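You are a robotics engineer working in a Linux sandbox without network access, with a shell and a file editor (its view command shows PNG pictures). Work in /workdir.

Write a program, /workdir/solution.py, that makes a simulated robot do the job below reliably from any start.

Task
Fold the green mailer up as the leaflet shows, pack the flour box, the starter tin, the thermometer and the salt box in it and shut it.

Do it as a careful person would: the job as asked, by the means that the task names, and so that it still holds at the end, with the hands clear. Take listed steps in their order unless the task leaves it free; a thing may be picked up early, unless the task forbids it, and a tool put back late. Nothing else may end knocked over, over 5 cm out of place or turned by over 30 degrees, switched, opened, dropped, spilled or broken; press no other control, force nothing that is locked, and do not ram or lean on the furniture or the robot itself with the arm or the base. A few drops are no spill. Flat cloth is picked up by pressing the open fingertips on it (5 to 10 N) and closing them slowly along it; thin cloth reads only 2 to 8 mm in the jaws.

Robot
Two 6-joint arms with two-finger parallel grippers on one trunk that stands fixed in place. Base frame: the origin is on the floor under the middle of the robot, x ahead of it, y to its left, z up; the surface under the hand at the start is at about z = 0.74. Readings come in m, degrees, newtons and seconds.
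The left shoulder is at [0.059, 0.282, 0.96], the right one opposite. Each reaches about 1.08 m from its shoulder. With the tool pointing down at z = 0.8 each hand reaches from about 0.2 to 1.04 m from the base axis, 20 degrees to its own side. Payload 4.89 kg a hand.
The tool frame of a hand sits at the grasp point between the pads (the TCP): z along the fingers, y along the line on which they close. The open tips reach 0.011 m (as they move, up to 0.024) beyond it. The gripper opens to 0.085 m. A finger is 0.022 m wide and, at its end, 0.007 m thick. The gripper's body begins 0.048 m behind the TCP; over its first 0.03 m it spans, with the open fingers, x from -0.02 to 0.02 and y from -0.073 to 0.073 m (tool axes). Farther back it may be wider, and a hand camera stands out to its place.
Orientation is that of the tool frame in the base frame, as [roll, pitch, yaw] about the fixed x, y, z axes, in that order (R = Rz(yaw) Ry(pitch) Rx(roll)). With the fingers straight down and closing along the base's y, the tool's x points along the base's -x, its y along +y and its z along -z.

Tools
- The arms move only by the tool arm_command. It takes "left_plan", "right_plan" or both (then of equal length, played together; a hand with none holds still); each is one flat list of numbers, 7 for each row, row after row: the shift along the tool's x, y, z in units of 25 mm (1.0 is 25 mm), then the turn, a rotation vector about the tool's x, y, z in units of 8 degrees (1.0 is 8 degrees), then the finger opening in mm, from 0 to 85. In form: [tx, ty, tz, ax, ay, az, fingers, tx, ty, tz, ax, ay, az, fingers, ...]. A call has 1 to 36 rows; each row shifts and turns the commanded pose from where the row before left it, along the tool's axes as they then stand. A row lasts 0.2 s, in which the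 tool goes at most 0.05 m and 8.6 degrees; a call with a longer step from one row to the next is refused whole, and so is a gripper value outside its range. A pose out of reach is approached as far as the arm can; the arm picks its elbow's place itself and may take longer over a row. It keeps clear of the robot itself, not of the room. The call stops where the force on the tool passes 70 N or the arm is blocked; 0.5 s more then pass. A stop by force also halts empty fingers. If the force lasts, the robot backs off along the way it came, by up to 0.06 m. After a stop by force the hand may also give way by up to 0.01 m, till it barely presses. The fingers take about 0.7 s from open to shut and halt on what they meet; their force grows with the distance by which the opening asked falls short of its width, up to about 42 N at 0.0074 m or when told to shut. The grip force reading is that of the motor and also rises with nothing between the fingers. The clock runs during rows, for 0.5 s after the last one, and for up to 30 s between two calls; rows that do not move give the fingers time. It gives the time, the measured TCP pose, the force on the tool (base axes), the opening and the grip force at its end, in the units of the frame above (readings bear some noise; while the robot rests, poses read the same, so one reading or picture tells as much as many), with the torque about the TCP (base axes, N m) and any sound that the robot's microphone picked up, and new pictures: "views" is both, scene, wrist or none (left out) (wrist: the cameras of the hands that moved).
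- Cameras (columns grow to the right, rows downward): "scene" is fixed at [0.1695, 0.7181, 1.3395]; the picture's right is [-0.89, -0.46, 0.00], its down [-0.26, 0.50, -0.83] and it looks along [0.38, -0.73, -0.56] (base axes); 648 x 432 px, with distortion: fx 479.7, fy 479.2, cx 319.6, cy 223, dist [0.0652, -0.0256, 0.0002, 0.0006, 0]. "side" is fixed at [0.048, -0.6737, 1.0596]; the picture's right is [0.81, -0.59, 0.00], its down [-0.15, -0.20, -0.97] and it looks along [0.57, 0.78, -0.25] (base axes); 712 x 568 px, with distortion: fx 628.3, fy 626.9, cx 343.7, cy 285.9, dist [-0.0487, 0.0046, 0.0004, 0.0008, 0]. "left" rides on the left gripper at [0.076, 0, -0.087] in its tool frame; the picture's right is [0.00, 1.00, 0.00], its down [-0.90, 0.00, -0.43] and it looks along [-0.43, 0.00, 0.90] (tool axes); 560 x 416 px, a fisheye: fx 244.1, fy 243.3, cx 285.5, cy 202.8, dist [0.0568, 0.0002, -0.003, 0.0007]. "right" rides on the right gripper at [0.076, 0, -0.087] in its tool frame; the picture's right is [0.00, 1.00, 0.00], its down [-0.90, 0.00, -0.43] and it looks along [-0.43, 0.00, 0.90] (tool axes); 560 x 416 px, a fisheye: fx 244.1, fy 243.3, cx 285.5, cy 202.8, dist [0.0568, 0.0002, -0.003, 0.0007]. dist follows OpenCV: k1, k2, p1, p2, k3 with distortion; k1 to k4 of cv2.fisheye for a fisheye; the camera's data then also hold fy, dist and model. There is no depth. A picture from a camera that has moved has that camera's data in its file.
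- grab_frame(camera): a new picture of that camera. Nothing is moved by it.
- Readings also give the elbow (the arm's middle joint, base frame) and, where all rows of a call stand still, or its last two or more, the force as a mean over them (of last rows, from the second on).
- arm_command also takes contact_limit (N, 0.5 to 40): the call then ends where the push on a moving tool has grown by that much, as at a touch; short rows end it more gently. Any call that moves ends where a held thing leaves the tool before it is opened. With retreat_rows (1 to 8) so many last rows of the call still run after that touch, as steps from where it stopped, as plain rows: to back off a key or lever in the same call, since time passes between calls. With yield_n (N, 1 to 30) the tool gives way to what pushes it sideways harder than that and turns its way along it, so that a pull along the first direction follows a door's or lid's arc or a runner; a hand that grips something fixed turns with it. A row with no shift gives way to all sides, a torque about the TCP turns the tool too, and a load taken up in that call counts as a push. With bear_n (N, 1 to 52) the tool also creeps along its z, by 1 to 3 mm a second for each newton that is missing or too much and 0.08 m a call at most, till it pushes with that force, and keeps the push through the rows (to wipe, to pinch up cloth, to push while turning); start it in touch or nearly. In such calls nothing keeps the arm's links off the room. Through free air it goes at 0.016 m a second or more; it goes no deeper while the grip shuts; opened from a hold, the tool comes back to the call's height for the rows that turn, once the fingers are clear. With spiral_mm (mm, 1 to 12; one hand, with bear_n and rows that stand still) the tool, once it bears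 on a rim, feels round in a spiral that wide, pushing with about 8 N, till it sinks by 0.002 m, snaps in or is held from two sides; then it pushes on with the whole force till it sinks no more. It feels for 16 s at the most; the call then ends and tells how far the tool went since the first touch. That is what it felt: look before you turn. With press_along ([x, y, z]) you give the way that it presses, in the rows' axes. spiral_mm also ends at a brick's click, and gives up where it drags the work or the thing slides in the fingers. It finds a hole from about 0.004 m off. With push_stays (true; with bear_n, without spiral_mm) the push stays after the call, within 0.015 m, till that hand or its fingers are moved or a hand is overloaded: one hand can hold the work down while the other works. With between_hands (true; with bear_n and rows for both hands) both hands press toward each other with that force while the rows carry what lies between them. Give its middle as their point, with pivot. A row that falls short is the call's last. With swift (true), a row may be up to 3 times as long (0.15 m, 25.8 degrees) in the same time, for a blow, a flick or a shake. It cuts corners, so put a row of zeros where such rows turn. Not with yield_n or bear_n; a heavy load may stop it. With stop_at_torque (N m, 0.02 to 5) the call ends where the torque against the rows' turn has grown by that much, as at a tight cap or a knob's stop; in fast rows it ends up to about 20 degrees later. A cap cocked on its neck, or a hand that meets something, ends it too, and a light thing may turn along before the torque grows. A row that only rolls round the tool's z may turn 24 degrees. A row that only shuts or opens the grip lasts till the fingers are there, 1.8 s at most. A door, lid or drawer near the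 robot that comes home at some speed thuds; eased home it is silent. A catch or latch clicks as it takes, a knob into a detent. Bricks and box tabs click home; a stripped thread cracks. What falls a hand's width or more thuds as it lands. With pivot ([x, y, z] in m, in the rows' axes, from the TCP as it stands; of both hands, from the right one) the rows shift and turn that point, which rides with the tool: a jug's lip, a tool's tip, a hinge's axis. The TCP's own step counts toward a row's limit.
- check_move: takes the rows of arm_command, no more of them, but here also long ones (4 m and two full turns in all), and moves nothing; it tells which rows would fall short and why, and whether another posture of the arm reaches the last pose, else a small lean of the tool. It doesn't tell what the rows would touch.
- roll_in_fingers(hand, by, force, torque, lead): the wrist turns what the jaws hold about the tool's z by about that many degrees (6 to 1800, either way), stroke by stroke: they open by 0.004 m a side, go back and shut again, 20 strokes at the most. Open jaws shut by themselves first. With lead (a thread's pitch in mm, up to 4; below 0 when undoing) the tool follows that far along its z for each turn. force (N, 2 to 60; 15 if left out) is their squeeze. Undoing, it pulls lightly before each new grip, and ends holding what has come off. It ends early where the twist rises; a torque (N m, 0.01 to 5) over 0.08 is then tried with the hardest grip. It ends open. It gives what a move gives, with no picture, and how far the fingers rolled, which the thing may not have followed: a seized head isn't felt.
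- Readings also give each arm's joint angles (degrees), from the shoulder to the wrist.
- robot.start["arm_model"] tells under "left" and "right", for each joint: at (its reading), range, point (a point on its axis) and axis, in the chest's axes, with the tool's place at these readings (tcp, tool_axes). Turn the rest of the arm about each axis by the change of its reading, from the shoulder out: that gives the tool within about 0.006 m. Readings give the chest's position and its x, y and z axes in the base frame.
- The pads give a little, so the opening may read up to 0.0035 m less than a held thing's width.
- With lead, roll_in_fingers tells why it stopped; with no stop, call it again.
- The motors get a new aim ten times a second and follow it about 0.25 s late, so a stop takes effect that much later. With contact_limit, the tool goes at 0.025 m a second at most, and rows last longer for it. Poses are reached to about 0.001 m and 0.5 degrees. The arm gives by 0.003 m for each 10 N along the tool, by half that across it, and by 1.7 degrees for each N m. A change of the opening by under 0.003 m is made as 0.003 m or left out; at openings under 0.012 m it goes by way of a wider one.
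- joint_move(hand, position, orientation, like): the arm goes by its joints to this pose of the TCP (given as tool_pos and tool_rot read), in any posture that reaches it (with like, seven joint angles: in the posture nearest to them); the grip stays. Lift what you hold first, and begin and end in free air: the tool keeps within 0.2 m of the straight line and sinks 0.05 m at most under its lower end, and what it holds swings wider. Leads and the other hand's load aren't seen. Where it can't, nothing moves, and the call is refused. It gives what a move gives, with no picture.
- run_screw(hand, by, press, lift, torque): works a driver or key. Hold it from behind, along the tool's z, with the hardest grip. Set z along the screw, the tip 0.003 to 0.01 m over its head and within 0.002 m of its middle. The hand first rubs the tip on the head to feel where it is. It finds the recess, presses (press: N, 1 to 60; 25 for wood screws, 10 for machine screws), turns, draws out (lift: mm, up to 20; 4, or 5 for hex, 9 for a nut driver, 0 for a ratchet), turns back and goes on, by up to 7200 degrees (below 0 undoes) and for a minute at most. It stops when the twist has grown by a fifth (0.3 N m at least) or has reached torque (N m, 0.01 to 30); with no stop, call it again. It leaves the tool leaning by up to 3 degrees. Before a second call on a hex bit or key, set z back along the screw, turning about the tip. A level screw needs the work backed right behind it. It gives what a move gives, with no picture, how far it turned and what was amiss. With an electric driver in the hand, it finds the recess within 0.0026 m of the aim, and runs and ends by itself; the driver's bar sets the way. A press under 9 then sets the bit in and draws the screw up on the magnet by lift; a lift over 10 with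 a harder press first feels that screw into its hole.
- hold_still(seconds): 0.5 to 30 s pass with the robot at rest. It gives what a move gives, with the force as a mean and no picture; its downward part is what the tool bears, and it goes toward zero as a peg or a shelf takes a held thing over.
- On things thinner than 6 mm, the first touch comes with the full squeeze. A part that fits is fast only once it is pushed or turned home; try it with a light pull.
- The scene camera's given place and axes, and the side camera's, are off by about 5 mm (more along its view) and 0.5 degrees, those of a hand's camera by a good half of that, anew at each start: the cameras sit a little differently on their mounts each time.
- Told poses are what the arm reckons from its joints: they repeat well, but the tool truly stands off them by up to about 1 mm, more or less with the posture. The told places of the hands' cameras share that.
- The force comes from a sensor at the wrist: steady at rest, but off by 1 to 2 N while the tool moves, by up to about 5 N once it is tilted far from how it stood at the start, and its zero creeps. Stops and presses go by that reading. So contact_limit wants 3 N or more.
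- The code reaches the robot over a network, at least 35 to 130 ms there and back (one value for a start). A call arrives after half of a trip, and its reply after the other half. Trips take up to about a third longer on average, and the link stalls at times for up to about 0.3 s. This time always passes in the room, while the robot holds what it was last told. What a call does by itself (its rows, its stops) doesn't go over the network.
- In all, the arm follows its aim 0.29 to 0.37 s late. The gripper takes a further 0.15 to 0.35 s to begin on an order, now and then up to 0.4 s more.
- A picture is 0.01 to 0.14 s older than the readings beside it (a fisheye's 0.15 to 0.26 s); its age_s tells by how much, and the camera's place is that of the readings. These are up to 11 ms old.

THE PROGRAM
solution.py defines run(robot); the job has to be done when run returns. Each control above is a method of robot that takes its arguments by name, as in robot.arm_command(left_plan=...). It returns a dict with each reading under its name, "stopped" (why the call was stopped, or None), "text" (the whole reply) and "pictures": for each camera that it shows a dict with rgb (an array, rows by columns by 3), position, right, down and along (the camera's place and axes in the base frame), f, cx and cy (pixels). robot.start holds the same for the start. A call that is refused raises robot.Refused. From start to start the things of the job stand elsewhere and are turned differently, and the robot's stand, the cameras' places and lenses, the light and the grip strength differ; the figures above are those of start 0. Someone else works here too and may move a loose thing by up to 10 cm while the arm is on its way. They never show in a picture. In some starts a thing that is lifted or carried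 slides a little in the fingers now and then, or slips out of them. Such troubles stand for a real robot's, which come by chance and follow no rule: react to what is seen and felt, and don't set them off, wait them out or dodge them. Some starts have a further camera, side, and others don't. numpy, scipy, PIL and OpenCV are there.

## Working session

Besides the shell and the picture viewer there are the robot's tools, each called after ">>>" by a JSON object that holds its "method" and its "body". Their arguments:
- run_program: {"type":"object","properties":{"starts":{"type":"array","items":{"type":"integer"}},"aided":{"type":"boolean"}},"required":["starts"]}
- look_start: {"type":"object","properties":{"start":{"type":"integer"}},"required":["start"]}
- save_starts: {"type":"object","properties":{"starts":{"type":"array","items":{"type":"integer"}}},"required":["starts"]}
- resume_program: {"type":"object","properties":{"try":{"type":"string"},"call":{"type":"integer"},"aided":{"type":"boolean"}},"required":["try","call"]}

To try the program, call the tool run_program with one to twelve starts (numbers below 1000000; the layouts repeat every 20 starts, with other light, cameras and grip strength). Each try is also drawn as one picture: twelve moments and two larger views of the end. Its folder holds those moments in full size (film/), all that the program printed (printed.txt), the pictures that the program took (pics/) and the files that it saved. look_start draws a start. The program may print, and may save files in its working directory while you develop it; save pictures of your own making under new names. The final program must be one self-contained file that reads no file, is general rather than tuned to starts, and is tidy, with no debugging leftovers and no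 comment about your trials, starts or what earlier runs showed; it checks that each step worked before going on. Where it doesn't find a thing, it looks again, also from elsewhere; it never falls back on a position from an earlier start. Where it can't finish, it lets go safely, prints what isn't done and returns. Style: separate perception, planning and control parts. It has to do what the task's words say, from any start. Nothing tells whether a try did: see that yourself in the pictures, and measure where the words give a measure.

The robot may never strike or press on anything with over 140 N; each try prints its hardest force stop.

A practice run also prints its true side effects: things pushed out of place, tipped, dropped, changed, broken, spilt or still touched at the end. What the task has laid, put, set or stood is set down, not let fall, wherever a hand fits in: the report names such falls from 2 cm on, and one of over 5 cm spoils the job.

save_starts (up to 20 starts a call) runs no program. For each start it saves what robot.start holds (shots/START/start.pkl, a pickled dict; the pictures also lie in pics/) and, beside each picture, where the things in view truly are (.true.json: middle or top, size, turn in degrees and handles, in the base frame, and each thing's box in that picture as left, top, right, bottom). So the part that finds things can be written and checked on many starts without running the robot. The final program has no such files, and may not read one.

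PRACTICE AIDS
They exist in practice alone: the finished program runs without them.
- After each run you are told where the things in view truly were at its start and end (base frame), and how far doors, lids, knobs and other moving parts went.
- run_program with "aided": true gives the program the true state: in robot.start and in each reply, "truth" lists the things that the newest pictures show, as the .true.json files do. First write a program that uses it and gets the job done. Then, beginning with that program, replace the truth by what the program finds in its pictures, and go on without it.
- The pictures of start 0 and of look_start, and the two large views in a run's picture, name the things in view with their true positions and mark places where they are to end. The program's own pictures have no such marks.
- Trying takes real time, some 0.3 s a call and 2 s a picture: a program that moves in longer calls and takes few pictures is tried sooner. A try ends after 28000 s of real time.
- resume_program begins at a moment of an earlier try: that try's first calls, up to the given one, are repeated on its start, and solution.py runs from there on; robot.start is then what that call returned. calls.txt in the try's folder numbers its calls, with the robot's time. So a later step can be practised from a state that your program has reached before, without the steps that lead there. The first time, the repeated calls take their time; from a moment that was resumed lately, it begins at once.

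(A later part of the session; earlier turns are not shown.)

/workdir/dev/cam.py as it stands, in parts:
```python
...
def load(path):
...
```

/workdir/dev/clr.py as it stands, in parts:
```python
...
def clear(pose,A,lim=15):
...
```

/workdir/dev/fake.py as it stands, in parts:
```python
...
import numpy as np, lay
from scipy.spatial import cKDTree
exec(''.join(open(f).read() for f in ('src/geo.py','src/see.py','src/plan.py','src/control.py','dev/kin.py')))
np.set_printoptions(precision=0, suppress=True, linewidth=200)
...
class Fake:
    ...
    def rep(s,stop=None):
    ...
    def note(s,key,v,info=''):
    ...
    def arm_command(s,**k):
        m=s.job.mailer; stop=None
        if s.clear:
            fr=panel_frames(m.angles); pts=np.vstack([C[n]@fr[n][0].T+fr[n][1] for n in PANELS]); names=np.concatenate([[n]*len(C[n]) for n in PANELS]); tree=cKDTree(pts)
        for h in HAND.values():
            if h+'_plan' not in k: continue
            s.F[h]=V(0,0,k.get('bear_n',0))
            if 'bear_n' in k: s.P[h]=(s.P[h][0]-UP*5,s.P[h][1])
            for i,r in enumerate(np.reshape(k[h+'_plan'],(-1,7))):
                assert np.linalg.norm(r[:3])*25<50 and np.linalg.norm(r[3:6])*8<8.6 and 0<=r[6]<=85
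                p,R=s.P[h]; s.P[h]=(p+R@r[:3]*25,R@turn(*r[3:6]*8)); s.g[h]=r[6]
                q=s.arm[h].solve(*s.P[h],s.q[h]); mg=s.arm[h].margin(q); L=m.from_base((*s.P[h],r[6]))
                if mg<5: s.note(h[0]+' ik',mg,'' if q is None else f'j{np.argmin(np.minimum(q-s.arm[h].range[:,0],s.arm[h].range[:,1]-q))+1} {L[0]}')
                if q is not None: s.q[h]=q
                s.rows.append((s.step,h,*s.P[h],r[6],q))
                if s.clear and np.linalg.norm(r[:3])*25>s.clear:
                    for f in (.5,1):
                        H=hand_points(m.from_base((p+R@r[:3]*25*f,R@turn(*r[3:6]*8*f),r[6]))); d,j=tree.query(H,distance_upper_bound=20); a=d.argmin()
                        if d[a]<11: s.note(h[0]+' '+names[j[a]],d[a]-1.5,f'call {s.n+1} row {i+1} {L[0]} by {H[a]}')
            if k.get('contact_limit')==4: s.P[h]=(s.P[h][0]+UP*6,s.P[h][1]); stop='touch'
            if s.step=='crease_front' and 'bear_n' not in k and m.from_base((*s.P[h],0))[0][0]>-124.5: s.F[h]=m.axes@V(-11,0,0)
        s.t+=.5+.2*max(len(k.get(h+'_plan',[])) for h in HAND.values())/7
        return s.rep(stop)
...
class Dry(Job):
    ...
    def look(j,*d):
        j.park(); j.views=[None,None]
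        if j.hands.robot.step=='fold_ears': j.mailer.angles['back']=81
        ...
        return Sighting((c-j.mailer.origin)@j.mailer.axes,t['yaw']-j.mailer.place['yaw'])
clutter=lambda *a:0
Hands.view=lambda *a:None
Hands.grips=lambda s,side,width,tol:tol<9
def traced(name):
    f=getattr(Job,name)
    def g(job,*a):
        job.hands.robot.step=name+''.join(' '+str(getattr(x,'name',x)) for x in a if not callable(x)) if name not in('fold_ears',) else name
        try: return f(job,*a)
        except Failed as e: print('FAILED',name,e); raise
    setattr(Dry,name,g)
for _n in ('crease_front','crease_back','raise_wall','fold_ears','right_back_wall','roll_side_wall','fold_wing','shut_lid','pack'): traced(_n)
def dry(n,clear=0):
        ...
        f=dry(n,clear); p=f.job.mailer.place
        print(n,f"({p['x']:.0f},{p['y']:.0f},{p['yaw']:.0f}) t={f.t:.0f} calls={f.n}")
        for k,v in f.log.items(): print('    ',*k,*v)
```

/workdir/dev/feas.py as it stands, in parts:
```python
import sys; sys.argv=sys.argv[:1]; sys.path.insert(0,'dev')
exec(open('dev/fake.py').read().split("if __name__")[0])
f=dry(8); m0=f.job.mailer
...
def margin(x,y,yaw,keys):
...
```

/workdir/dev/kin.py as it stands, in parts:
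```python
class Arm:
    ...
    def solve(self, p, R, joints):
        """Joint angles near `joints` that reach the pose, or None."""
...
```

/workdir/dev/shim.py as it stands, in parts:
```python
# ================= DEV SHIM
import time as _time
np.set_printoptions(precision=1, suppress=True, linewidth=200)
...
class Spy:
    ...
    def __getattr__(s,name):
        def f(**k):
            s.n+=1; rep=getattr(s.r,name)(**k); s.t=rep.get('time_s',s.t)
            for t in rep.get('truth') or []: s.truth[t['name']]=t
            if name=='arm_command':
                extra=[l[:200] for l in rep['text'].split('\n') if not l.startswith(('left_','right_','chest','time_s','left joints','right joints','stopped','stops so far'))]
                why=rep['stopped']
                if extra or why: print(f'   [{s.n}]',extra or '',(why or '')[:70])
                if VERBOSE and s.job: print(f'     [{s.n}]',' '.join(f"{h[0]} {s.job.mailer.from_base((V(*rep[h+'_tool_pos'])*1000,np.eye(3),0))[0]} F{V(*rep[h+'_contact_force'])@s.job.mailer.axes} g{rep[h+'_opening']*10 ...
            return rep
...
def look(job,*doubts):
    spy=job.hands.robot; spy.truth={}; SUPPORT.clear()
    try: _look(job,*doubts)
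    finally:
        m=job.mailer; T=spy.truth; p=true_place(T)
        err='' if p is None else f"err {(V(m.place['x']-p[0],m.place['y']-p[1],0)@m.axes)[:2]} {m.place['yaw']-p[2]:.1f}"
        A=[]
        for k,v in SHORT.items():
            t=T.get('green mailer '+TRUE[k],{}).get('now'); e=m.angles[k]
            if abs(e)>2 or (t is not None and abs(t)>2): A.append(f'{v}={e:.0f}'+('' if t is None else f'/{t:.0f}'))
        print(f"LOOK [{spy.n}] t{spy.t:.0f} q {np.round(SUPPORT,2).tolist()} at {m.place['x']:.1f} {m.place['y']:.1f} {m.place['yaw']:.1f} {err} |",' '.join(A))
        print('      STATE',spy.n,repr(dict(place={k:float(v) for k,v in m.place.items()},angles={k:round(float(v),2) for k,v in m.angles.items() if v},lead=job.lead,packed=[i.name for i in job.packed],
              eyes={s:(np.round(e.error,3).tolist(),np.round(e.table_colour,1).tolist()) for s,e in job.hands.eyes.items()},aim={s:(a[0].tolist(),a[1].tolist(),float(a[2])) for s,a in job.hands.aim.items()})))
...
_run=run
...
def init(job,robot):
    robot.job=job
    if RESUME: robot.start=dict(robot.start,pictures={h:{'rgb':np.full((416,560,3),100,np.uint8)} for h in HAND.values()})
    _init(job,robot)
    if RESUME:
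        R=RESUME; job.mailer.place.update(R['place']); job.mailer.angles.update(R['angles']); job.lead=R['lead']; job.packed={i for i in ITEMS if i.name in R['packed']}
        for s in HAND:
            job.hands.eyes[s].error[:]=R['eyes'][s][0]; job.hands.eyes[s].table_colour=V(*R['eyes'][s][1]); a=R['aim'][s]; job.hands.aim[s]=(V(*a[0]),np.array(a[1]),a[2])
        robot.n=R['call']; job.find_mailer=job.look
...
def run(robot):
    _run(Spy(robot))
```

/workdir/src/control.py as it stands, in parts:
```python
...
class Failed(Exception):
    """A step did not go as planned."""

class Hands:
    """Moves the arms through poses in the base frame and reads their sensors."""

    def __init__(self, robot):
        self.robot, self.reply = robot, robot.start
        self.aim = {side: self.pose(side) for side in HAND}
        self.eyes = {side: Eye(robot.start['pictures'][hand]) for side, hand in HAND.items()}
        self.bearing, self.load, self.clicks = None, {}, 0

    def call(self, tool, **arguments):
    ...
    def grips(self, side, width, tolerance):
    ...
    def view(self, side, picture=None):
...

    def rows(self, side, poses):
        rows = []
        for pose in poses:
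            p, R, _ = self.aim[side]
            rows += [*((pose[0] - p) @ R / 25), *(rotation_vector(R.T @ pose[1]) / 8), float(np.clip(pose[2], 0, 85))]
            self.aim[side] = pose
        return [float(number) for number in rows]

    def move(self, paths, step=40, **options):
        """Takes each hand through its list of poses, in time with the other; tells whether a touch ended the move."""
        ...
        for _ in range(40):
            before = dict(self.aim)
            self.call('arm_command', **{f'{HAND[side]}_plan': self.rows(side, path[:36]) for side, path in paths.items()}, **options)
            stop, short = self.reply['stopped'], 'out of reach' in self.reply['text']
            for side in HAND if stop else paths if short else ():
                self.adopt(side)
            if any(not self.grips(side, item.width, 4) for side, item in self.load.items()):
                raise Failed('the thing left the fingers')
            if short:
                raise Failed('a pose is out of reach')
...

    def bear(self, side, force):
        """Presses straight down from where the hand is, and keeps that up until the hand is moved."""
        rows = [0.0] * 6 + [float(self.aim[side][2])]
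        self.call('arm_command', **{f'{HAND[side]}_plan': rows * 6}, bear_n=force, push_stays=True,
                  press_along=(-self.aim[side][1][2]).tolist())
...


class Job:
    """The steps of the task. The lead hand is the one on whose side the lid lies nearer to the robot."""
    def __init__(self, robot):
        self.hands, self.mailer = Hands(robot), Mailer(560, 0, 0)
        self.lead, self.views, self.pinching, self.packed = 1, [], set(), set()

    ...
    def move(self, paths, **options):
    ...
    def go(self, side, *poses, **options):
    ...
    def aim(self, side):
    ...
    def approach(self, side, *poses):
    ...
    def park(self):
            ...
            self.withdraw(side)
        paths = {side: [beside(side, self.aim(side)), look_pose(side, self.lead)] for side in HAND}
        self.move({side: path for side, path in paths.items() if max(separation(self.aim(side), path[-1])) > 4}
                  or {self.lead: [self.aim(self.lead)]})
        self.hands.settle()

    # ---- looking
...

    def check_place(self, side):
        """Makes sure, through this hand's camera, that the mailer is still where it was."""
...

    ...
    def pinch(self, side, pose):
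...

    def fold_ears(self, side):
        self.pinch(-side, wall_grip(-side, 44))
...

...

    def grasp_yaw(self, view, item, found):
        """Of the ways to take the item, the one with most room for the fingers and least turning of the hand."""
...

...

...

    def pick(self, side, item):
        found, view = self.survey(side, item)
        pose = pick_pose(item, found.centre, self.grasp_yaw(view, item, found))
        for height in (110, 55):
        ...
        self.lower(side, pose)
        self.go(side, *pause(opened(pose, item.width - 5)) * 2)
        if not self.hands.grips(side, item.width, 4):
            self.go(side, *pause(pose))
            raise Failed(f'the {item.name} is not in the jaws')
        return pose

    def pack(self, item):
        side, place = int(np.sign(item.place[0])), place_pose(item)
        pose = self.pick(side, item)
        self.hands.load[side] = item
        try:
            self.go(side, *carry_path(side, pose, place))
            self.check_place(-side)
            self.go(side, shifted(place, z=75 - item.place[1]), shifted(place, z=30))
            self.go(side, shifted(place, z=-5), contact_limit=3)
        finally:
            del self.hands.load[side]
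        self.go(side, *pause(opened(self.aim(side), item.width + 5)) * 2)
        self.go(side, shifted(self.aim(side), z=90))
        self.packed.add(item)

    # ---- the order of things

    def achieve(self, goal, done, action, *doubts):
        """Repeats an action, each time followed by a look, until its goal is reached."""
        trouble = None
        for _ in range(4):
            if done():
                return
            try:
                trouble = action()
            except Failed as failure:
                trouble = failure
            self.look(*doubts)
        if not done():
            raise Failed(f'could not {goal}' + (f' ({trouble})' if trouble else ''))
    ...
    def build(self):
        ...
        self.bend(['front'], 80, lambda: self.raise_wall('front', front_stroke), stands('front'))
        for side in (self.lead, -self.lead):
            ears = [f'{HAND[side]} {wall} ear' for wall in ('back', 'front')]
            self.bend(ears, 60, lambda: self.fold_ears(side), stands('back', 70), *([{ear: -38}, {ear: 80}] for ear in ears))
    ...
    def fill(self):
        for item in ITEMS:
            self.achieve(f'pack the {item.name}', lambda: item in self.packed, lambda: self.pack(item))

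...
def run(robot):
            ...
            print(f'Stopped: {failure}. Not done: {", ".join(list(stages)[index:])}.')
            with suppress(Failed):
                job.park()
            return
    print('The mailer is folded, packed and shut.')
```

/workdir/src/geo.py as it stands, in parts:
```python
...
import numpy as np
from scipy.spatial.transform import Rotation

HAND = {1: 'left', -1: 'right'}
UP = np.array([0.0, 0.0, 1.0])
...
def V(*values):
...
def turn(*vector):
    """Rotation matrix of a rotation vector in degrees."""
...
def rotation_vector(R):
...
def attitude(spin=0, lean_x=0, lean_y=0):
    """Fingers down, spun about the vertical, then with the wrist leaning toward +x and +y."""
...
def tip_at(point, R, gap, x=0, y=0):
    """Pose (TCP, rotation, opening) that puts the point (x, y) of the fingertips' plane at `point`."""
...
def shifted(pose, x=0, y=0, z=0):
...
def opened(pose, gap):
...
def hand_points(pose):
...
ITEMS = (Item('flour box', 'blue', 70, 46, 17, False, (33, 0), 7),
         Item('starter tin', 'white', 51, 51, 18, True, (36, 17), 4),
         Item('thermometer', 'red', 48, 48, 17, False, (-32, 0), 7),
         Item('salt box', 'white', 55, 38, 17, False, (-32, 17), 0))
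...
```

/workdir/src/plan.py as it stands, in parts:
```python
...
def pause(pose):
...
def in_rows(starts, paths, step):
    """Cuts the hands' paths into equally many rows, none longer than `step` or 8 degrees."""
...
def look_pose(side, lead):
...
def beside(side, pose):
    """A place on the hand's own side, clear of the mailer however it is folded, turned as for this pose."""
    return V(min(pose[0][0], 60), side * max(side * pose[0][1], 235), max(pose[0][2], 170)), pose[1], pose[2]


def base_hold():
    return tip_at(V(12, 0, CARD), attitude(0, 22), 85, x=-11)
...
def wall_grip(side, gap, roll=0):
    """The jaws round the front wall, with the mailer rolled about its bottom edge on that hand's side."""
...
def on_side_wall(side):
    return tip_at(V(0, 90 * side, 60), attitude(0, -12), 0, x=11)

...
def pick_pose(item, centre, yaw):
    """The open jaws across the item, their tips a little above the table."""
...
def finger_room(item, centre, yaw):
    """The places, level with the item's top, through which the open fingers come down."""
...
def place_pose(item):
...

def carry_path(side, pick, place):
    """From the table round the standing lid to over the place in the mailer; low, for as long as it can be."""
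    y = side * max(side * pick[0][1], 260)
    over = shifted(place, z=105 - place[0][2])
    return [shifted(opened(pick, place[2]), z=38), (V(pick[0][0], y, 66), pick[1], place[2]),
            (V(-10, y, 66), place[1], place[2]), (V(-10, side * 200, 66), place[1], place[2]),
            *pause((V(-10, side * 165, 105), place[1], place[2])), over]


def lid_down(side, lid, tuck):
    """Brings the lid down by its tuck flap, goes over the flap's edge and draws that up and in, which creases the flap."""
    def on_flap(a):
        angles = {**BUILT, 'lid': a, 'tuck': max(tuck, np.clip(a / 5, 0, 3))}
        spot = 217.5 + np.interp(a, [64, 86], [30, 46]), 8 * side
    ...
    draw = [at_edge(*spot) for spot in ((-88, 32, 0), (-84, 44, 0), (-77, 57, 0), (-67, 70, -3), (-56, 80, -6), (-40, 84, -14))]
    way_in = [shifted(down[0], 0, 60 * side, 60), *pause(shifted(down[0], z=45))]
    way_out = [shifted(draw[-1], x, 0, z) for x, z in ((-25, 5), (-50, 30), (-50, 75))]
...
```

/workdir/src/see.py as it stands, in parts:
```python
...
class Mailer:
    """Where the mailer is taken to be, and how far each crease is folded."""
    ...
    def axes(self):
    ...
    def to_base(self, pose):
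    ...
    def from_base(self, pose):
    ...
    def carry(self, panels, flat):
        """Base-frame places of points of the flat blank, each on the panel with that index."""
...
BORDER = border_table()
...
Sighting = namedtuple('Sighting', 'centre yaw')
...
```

View /workdir/tmp/a.png

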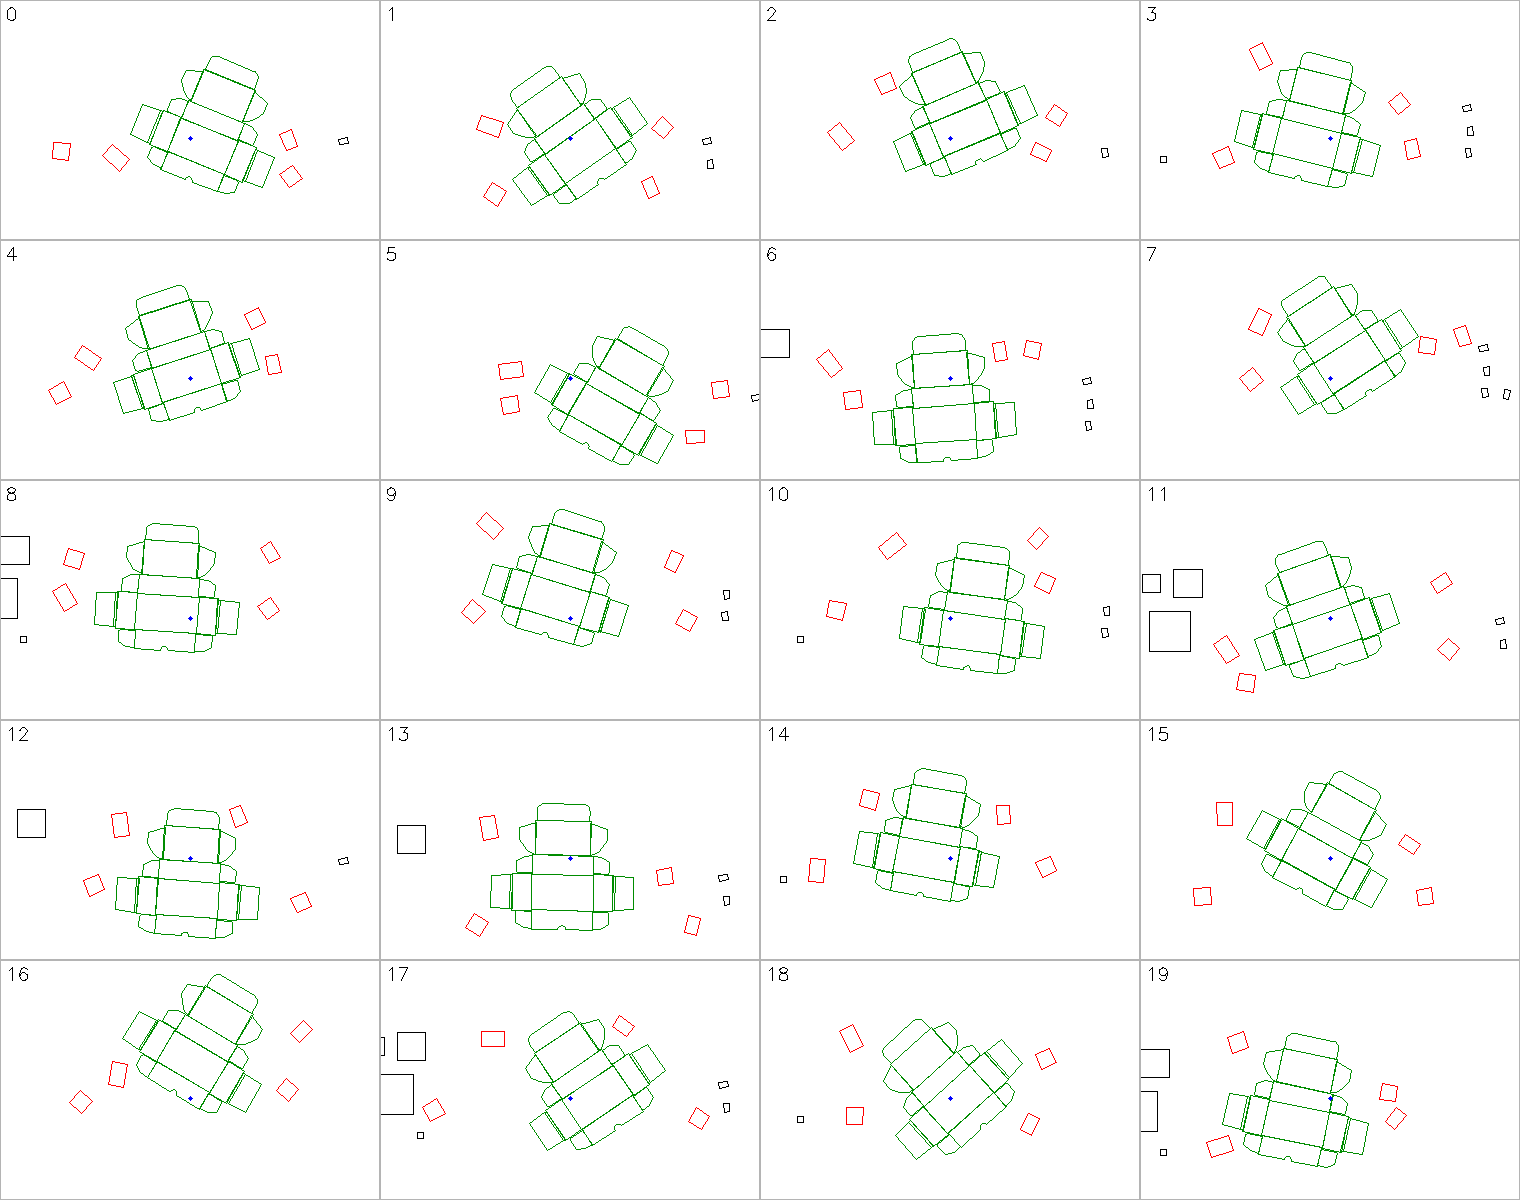

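```bash
cd /workdir && python3 - <<'E'
s=open('src/plan.py').read()
s=s.replace("return V(min(pose[0][0], 60), side * max(side * pose[0][1], 235), max(pose[0][2], 170)), pose[1], pose[2]",
"""x, y, z = pose[0]
    return V(np.clip(x, -60, 60) if side * y < 235 else x, side * max(side * y, 235), max(z, 180)), pose[1], pose[2]""")
s=s.replace('''def base_hold():''','''def clearance(pose, mailer):
    """How near a hand in this pose comes to the mailer's edges."""
    edges = (mailer.carry(BORDER[0], np.c_[BORDER[1], np.zeros(len(BORDER[1]))]) - mailer.origin) @ mailer.axes
    return cKDTree(edges).query(hand_points(pose))[0].min()


def handier_place(mailer, things):
    """The (x, y, yaw) in the base frame, in easy reach of both arms, to which the mailer can slide past these things."""
    now = V(*(mailer.place[key] for key in ('x', 'y', 'yaw')))
    outline = cKDTree(BORDER[1])

    def cost(place):
        seen_from_mailer = [(thing[:2] - (x, y)) @ turn(0, 0, yaw)[:2, :2]
                            for x, y, yaw in np.linspace(now, place, 4)[1:] for thing in things]
        crowding = max(0, 48 - outline.query(seen_from_mailer)[0].min()) if things else 0
        return np.sum(((place - (610, 0, 0)) / (70, 80, 14)) ** 2) + (crowding / 6) ** 2

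    places = [V(now[0] + x, now[1] + y, now[2] * share)
              for x in range(-45, 106, 15) for y in range(-80, 81, 20) for share in np.linspace(0, 1, 7)]
    best = min(places, key=cost)
    return best if cost(best) < cost(now) - 1 else None


def base_hold():''')
open('src/plan.py','w').write(s)
s=open('src/geo.py').read()
s=s.replace("from scipy.spatial.transform","from scipy.spatial import cKDTree\nfrom scipy.spatial.transform")
open('src/geo.py','w').write(s)
s=open('src/control.py').read()
s=s.replace('''    def fold_ears(''','''    def slide_into_reach(self):
        """Takes the mailer by its front wall and slides it to where both hands can get round it."""
        things = [found.centre for item in ITEMS for view in self.views
                  for found in [find_item(view, item, self.mailer.origin + UP * item.height, 380)] if found]
        goal = handier_place(self.mailer, things)
        if goal is not None:
            side, grip = -self.lead, wall_grip(-self.lead, 0)
            self.pinch(side, opened(grip, 44))
            now = [self.mailer.place[key] for key in ('x', 'y', 'yaw')]
            self.hands.move({side: [Mailer(*place).to_base(grip) for place in np.linspace(now, goal, 16)[1:]]})
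            self.mailer.place.update(zip(('x', 'y', 'yaw'), goal))
        self.done.add('slide')

    def fold_ears(''')
s=s.replace("self.pinching, self.packed = 1","self.pinching, self.done = 1").replace("self.packed.add(item)","self.done.add(item.name)").replace("item in self.packed","item.name in self.done")
s=s.replace("""        for side in (self.lead, -self.lead):
            ears =""","""        self.achieve('slide the mailer into reach', lambda: 'slide' in self.done, self.slide_into_reach)
        for side in (self.lead, -self.lead):
            ears =""")
a=s.index("    def grasp_yaw"); b=s.index("    def pick(")
s=s[:a]+'''    def grasp_yaw(self, side, view, item, found):
        """Of the ways to take the item that the arm reaches, the one with most room and least turning of the hand."""
        period = 30 if item.round else 90 if item.length == item.width else 180

        def cost(yaw):
            room = self.mailer.origin + finger_room(item, found.centre, yaw) @ self.mailer.axes.T
            free = min(clearance(shifted(pick_pose(item, found.centre, yaw), z=z), self.mailer) for z in (0, 55, 110))
            return clutter(view, room) + max(0, 25 - free) / 40 + (yaw / 400) ** 2

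        for yaw in sorted(np.arange((0 if item.round else found.yaw) % period - 180, 180, period), key=cost):
            pose = pick_pose(item, found.centre, yaw)
            if self.hands.reaches(side, [self.mailer.to_base(shifted(pose, z=z)) for z in (110, 0)]):
                return yaw
        raise Failed(f'the {item.name} is out of reach')

'''+s[b:]
s=s.replace("self.grasp_yaw(view, item, found)","self.grasp_yaw(side, view, item, found)")
s=s.replace('''    def rows(self, side, poses):
        rows = []
        for pose in poses:
            p, R, _ = self.aim[side]
            rows += [*((pose[0] - p) @ R / 25), *(rotation_vector(R.T @ pose[1]) / 8), float(np.clip(pose[2], 0, 85))]
            self.aim[side] = pose
        return [float(number) for number in rows]
''','''    def plans(self, paths):
        """The arguments that ask the robot for these paths."""
        def rows(path):
            return [float(number) for (p, R, _), (q, Q, gap) in zip(path, path[1:])
                    for number in (*((q - p) @ R / 25), *(rotation_vector(R.T @ Q) / 8), np.clip(gap, 0, 85))]
        return {f'{HAND[side]}_plan': rows([self.aim[side], *path]) for side, path in paths.items()}

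    def reaches(self, side, path):
        return 'short' not in self.robot.check_move(**self.plans({side: path}))['text']
''')
s=s.replace("""            self.call('arm_command', **{f'{HAND[side]}_plan': self.rows(side, path[:36]) for side, path in paths.items()}, **options)
""","""            self.call('arm_command', **self.plans({side: path[:36] for side, path in paths.items()}), **options)
            self.aim.update({side: path[:36][-1] for side, path in paths.items()})
""")
s=s.replace("""        rows = [0.0] * 6 + [float(self.aim[side][2])]
        self.call('arm_command', **{f'{HAND[side]}_plan': rows * 6}, bear_n=force, push_stays=True,""","""        self.call('arm_command', **self.plans({side: [self.aim[side]] * 6}), bear_n=force, push_stays=True,""")
open('src/control.py','w').write(s)

s=open('dev/shim.py').read()
s=s.replace("packed=[i.name for i in job.packed]","done=sorted(job.done)").replace("job.packed={i for i in ITEMS if i.name in R['packed']}","job.done=set(R['done'])")
s=s.replace("'fold_ears','right_back_wall'","'slide_into_reach','fold_ears','right_back_wall'")
s=s.replace("            if name=='arm_command':","            if name=='check_move': print('   check:',rep['text'][:300])\n            if name=='arm_command':")
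s=s.replace("import time as _time","import builtins as _b, traceback as _tb\n_LOG=open('log.txt','w')\ndef print(*a):\n    _b.print(*a,file=_LOG,flush=True)\n    if str(a[0]).startswith(('FAILED','Stopped','The mailer')): _b.print(*a)")
s=s.replace("    _run(Spy(robot))","    try: _run(Spy(robot))\n    except Exception: print('FAILED',_tb.format_exc()[-900:])")
open('dev/shim.py','w').write(s)
s=open('dev/fake.py').read()
s=s.replace("'fold_ears','right_back_wall'","'slide_into_reach','fold_ears','right_back_wall'")
s=s.replace("clutter=lambda *a:0","""clutter=lambda *a:0
def find_item(view,item,*a): return Sighting(V(*view[item.name]['centre'][:2],.74)*1000,0)
def reaches(s,side,path):
    f=s.robot; a=f.arm[HAND[side]]; q=f.q[HAND[side]]
    for P in in_rows(s.aim,{side:path},100)[side]:
        q=a.solve(*P[:2],q)
        if a.margin(q)<0: return False
    return True
Hands.reaches=reaches""").replace("j.views=[None,None]","j.views=[j.hands.robot.T]*2")
s=s.replace("""print(n,f"({p['x']:.0f}""","""t=f.T['green mailer']; print(n,t['centre'][:2],(t['yaw']+180)%180-90,f"({p['x']:.0f}""")
s=s.replace("s.rows.append((s.step,h,*s.P[h],r[6],q))","s.rows.append((s.step,h,*s.P[h],r[6],q,L))")
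open('dev/fake.py','w').write(s)
E
time python3 dev/fake.py 0
```

```text
0 [0.557, -0.039] -22.0 (617,1,-0) t=576 calls=258
1 [0.541, -0.031] 35.0 (556,-11,6) t=580 calls=258
2 [0.611, -0.046] 23.0 (611,-6,0) t=578 calls=258
3 [0.565, 0.069] -14.0 (595,29,-0) t=575 calls=258
4 [0.588, 0.01] 18.0 (603,10,0) t=577 calls=258
5 [0.472, -0.103] -30.0 (577,-83,-0) t=581 calls=258
     raise_wall front r ik 1 j3 [ -60. -235.  180.]
6 [0.443, 0.016] 4.0 (548,36,4) t=575 calls=258
     raise_wall front l ik 2 j3 [-60. 235. 180.]
7 [0.63, -0.059] 33.0 (585,-19,0) t=575 calls=258
8 [0.596, 0.07] -4.0 (596,70,-4) t=561 calls=251
9 [0.635, 0.044] -17.0 (620,4,-0) t=576 calls=258
10 [0.537, -0.067] -8.0 (612,-7,-0) t=576 calls=258
11 [0.54, 0.008] 19.0 (615,8,0) t=579 calls=258
12 [0.458, 0.007] -4.0 (488,27,-0) t=576 calls=258
     fold_ears l ik 2 j3 [-120.  165.   63.]
13 [0.477, 0.023] -1.0 (582,3,-0) t=576 calls=258
     pack salt box r ik 2 j3 [-210. -373.   28.]
14 [0.577, 0.071] -10.0 (607,31,-0) t=583 calls=258
     pack salt box r ik -179 j6 [ -10. -260.   66.]
     fold_wing -1 r ik -199 j6 [  60. -235.  198.]
     fold_wing 1 r ik -271 j6 [ -54. -235.  180.]
     shut_lid r ik -178 j6 [  60. -235.  273.]
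15 [0.578, 0.039] -29.0 (608,39,-0) t=577 calls=258
16 [0.692, -0.007] -31.0 (707,-47,-0) t=577 calls=258
     shut_lid r ik -1 
17 [0.584, -0.083] 34.0 (584,-3,6) t=580 calls=258
18 [0.577, -0.027] 42.0 (607,-7,0) t=576 calls=258
19 [0.503, 0.104] -12.0 (608,84,-2) t=577 calls=258
real	0m44.387s
user	0m43.638s
sys	0m0.251s
```

```bash
cd /workdir && python3 - <<'E'
s=open('src/plan.py').read()
s=s.replace("way_in = [shifted(down[0], 0, 60 * side, 60), *pause(shifted(down[0], z=45))]","way_in = [shifted(down[0], 15, 150 * side, 10), shifted(down[0], 15, 0, 10)]")
s=s.replace("return np.sum(((place - (610, 0, 0)) / (70, 80, 14)) ** 2) + (crowding / 6) ** 2","return np.sum(np.abs((place - (600, 0, 0)) / (60, 70, 13)) ** 3) + (crowding / 6) ** 2")
s=s.replace("return best if cost(best) < cost(now) - 1 else None","return best if cost(best) < cost(now) - 1.2 else None")
s=s.replace("max(z, 180)), pose[1], pose[2]","max(z, 190)), pose[1], pose[2]")
s=s.replace("np.clip(x, -60, 60) if","np.clip(x, -40, 100) if")
open('src/plan.py','w').write(s)
s=open('src/control.py').read()
s=s.replace("sorted(np.arange((0 if item.round else found.yaw) % period - 180, 180, period), key=cost)","sorted(np.arange((0 if item.round else found.yaw + 150) % period - 150, 151, period), key=cost)")
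open('src/control.py','w').write(s)
s=open('dev/fake.py').read()
s=s.replace("    def check_place","""    def grasp_yaw(j,side,view,item,found):
        y=Job.grasp_yaw(j,side,view,item,found); c=min(clearance(shifted(pick_pose(item,found.centre,y),z=z),j.mailer) for z in (0,55,110))
        if c<30 or abs(y)>95: j.hands.robot.note('clear',c,f'yaw {y:.0f} at {found.centre}')
        return y
    def check_place""")
open('dev/fake.py','w').write(s)
E
python3 dev/fake.py 0 ; python3 dev/fake.py 18 6 12 14 2 17| grep -v " [5-9] call\|base -1"
```

```text
0 [0.557, -0.039] -22.0 (602,-19,-4) t=578 calls=258
1 [0.541, -0.031] 35.0 (556,-11,6) t=580 calls=258
     pack flour box clear 76 yaw -115 at [ 86. 245.   0.]
2 [0.611, -0.046] 23.0 (596,-6,0) t=579 calls=258
3 [0.565, 0.069] -14.0 (595,29,-0) t=576 calls=258
4 [0.588, 0.01] 18.0 (588,10,3) t=577 calls=258
5 [0.472, -0.103] -30.0 (577,-83,-5) t=581 calls=258
     raise_wall front r ik 2 j3 [ -40. -235.  190.]
6 [0.443, 0.016] 4.0 (548,36,4) t=575 calls=258
     pack salt box clear 4 yaw 5 at [ 100. -195.    0.]
7 [0.63, -0.059] 33.0 (585,-19,0) t=576 calls=258
8 [0.596, 0.07] -4.0 (596,70,-4) t=561 calls=251
9 [0.635, 0.044] -17.0 (605,-16,-0) t=577 calls=258
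10 [0.537, -0.067] -8.0 (597,-7,-0) t=577 calls=258
11 [0.54, 0.008] 19.0 (600,8,0) t=580 calls=258
12 [0.458, 0.007] -4.0 (503,27,-0) t=577 calls=258
     fold_ears l ik 4 j3 [-120.  172.   94.]
     pack flour box clear 12 yaw 8 at [178. 184.   0.]
13 [0.477, 0.023] -1.0 (582,3,-0) t=577 calls=258
     pack salt box r ik 2 j3 [-210. -373.   28.]
14 [0.577, 0.071] -10.0 (607,31,-0) t=575 calls=258
     pack salt box clear 10 yaw 3 at [ 106. -193.    0.]
15 [0.578, 0.039] -29.0 (593,39,-0) t=578 calls=258
16 [0.692, -0.007] -31.0 (677,-47,-10) t=577 calls=258
17 [0.584, -0.083] 34.0 (569,-3,6) t=581 calls=258
18 [0.577, -0.027] 42.0 (607,-7,0) t=577 calls=258
19 [0.503, 0.104] -12.0 (608,84,-2) t=577 calls=258
6 [0.443, 0.016] 4.0 (548,36,4) t=575 calls=258
     crease_front r front 4 call 20 row 4 [-126.   -0.   55.] by [-98.  32.  37.]
     raise_wall back l tuck -1 call 39 row 28 [220.  75. 132.] by [206.  77. 120.]
     fold_ears l left wing 2 call 73 row 14 [126.  79.  45.] by [ 46. 130. 128.]
     fold_ears r right wing 1 call 88 row 14 [126. -79.  45.] by [  71. -128.  124.]
     fold_ears r right back ear 4 call 88 row 16 [ 108. -101.   45.] by [  95. -129.   40.]
     right_back_wall l left wing 3 call 105 row 1 [ 88. 112. 106.] by [ 56. 134. 117.]
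     roll_side_wall 1 l tuck 1 call 129 row 1 [ -2.  90. 130.] by [ 50.  75. 198.]
     roll_side_wall -1 r tuck 0 call 152 row 1 [ -2. -90. 130.] by [ 50. -75. 198.]
     pack salt box clear 4 yaw 5 at [ 100. -195.    0.]
     pack salt box r right wing 2 call 208 row 1 [  94. -196.   58.] by [  56. -135.  133.]
12 [0.458, 0.007] -4.0 (503,27,-0) t=577 calls=258
     crease_front l front 4 call 20 row 4 [-126.   -0.   55.] by [-98. -32.  37.]
     raise_wall back r tuck -1 call 39 row 28 [220. -75. 132.] by [214. -67. 127.]
     fold_ears r right wing 2 call 73 row 14 [126. -79.  45.] by [  46. -130.  128.]
     fold_ears l left wing 2 call 88 row 14 [126.  79.  45.] by [ 71. 128. 124.]
     fold_ears l left back ear 4 call 88 row 16 [108. 101.  45.] by [ 95. 129.  40.]
     fold_ears l ik 4 j3 [-120.  172.   94.]
     right_back_wall r right wing 3 call 105 row 1 [  88. -112.  106.] by [  56. -134.  117.]
     roll_side_wall -1 r tuck 0 call 129 row 1 [ -2. -90. 130.] by [ 50. -75. 198.]
     roll_side_wall 1 l tuck 1 call 152 row 1 [ -2.  90. 130.] by [ 50.  75. 198.]
     pack flour box clear 12 yaw 8 at [178. 184.   0.]
14 [0.577, 0.071] -10.0 (607,31,-0) t=575 calls=258
     crease_front l front 4 call 20 row 4 [-126.    0.   55.] by [-98.  32.  37.]
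     raise_wall back r tuck -1 call 39 row 28 [220. -75. 132.] by [214. -67. 127.]
     fold_ears r right wing 2 call 73 row 14 [126. -79.  45.] by [  46. -130.  128.]
     fold_ears l left wing 2 call 88 row 14 [126.  79.  45.] by [ 71. 128. 124.]
     fold_ears l left back ear 4 call 88 row 16 [108. 101.  45.] by [ 95. 129.  40.]
     right_back_wall r right wing 3 call 105 row 1 [  88. -112.  106.] by [  56. -134.  117.]
     roll_side_wall -1 r tuck 0 call 129 row 1 [ -2. -90. 130.] by [ 50. -75. 198.]
     roll_side_wall 1 l tuck 1 call 152 row 1 [ -2.  90. 130.] by [ 50.  75. 198.]
     pack salt box clear 10 yaw 3 at [ 106. -193.    0.]
2 [0.611, -0.046] 23.0 (596,-6,0) t=579 calls=258
     crease_front r front 4 call 20 row 4 [-126.    0.   55.] by [-98.  32.  37.]
     raise_wall back l tuck -1 call 39 row 28 [220.  75. 132.] by [206.  77. 120.]
     fold_ears l left wing 2 call 73 row 14 [126.  79.  45.] by [ 46. 130. 128.]
     fold_ears r right wing 1 call 88 row 14 [126. -79.  45.] by [  71. -128.  124.]
     fold_ears r right back ear 4 call 88 row 16 [ 108. -101.   45.] by [  95. -129.   40.]
     right_back_wall l left wing 3 call 105 row 1 [ 88. 112. 106.] by [ 56. 134. 117.]
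     roll_side_wall 1 l tuck 1 call 129 row 1 [ -2.  90. 130.] by [ 50.  75. 198.]
     roll_side_wall -1 r tuck 0 call 152 row 1 [ -2. -90. 130.] by [ 50. -75. 198.]
17 [0.584, -0.083] 34.0 (569,-3,6) t=581 calls=258
     crease_front r front 4 call 20 row 4 [-126.   -0.   55.] by [-98. -32.  37.]
     raise_wall back l tuck -1 call 39 row 28 [220.  75. 132.] by [206.  77. 120.]
     fold_ears l left wing 2 call 73 row 14 [126.  79.  45.] by [ 46. 130. 128.]
     fold_ears r right wing 1 call 88 row 14 [126. -79.  45.] by [  71. -128.  124.]
     fold_ears r right back ear 4 call 88 row 16 [ 108. -101.   45.] by [  95. -129.   40.]
     right_back_wall l left wing 3 call 105 row 1 [ 88. 112. 106.] by [ 56. 134. 117.]
     roll_side_wall 1 l tuck 1 call 129 row 1 [ -2.  90. 130.] by [ 50.  75. 198.]
     roll_side_wall -1 r tuck 0 call 152 row 1 [ -2. -90. 130.] by [ 50. -75. 198.]
```

```bash
cd /workdir && python3 - <<'E'
s=open('src/plan.py').read()
s=s.replace("return tip_at(V(0, 90 * side, 60), attitude(0, -12), 0, x=11)","return tip_at(V(-7, 90 * side, 60), attitude(0, -14), 0, x=11)")
a=s.index("def carry_path"); b=s.index("def lid_down")
s=s[:a]+'''def carry_path(side, pick, place):
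    """From the table round the standing lid to the side of the mailer, low over the other things."""
    (x, y, _), R, gap = pick
    y = side * max(side * y, 260)
    return [shifted(pick, z=38), (V(x, y, 66), R, gap), (V(-10, y, 66), place[1], gap), (V(-10, side * 210, 66), place[1], gap)]


def over_wall(side, place):
    _, R, gap = place
    return [*pause((V(-10, side * 190, 108), R, gap)), shifted(place, z=108 - place[0][2])]


'''+s[b:]
open('src/plan.py','w').write(s)
s=open('src/control.py').read()
s=s.replace("""            if any(not self.grips(side, item.width, 4) for side, item in self.load.items()):
                raise Failed('the thing left the fingers')
""","""            if self.load and not self.grips(self.load.side, self.load.item.width, 4):
                self.load = None
                raise Failed('the thing left the fingers')
""")
s=s.replace("self.bearing, self.load, self.clicks = None, {}, 0","self.bearing, self.load, self.clicks = None, None, 0")
s=s.replace('''class Hands:''','''# A thing in a hand, and the pose in the base frame in which it was taken.
Load = namedtuple('Load', 'side item taken')


class Hands:''')
s=s.replace("""        paths = {side: [beside(side, self.aim(side)), look_pose(side, self.lead)] for side in HAND}
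""","""        paths = {side: [beside(side, self.aim(side)), look_pose(side, self.lead)] for side in HAND}
        if self.hands.load:
            side = self.hands.load.side
            paths[side][1] = opened(paths[side][1], self.aim(side)[2])
""")
a=s.index("        self.go(side, *pause(opened(pose, item.width - 5)) * 2)"); b=s.index("    # ---- the order")
s=s[:a]+'''        self.go(side, *pause(opened(pose, item.width - 5)) * 2)
        if not self.hands.grips(side, item.width, 4):
            self.go(side, *pause(pose))
            raise Failed(f'the {item.name} is not in the jaws')
        self.hands.load = Load(side, item, self.hands.aim[side])

    def set_down(self, pose):
        """Lowers the load toward this pose until it touches, and lets go of it."""
        side, item, _ = self.hands.load
        self.go(side, shifted(pose, z=30))
        self.go(side, shifted(pose, z=-5), contact_limit=3)
        self.hands.load = None
        self.go(side, *pause(opened(self.aim(side), item.width + 5)) * 2)
        self.go(side, shifted(self.aim(side), z=90))

    def pack(self, item):
        side, place = int(np.sign(item.place[0])), place_pose(item)
        if not self.hands.load:
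            self.pick(side, item)
            self.go(side, *carry_path(side, self.aim(side), place))
        self.go(side, *over_wall(side, place))
        self.check_place(-side)
        self.set_down(place)
        self.done.add(item.name)

    def give_up(self):
        """Puts back what a hand still holds and takes both hands clear."""
        with suppress(Failed):
            if self.hands.load:
                taken = self.mailer.from_base(self.hands.load.taken)
                self.approach(self.hands.load.side, shifted(taken, z=110))
                self.set_down(taken)
            self.park()

'''+s[b:]
s=s.replace("""            with suppress(Failed):
                job.park()
            return
""","""            return job.give_up()
""")
open('src/control.py','w').write(s)
E
python3 dev/fake.py 18 8 | grep -v " [5-9] call\|base -1"; ./mk dev
```

```text
8 [0.596, 0.07] -4.0 (596,70,-4) t=563 calls=255
     crease_front l front 4 call 20 row 4 [-126.    0.   55.] by [-98.  32.  37.]
     raise_wall back r tuck -1 call 39 row 28 [220. -75. 132.] by [214. -67. 127.]
     fold_ears r right wing 2 call 66 row 14 [126. -79.  45.] by [  46. -130.  128.]
     fold_ears l left wing 2 call 81 row 14 [126.  79.  45.] by [ 71. 128. 124.]
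     fold_ears l left back ear 4 call 81 row 16 [108. 101.  45.] by [ 95. 129.  40.]
     right_back_wall r right wing 3 call 98 row 1 [  88. -112.  106.] by [  56. -134.  117.]
```

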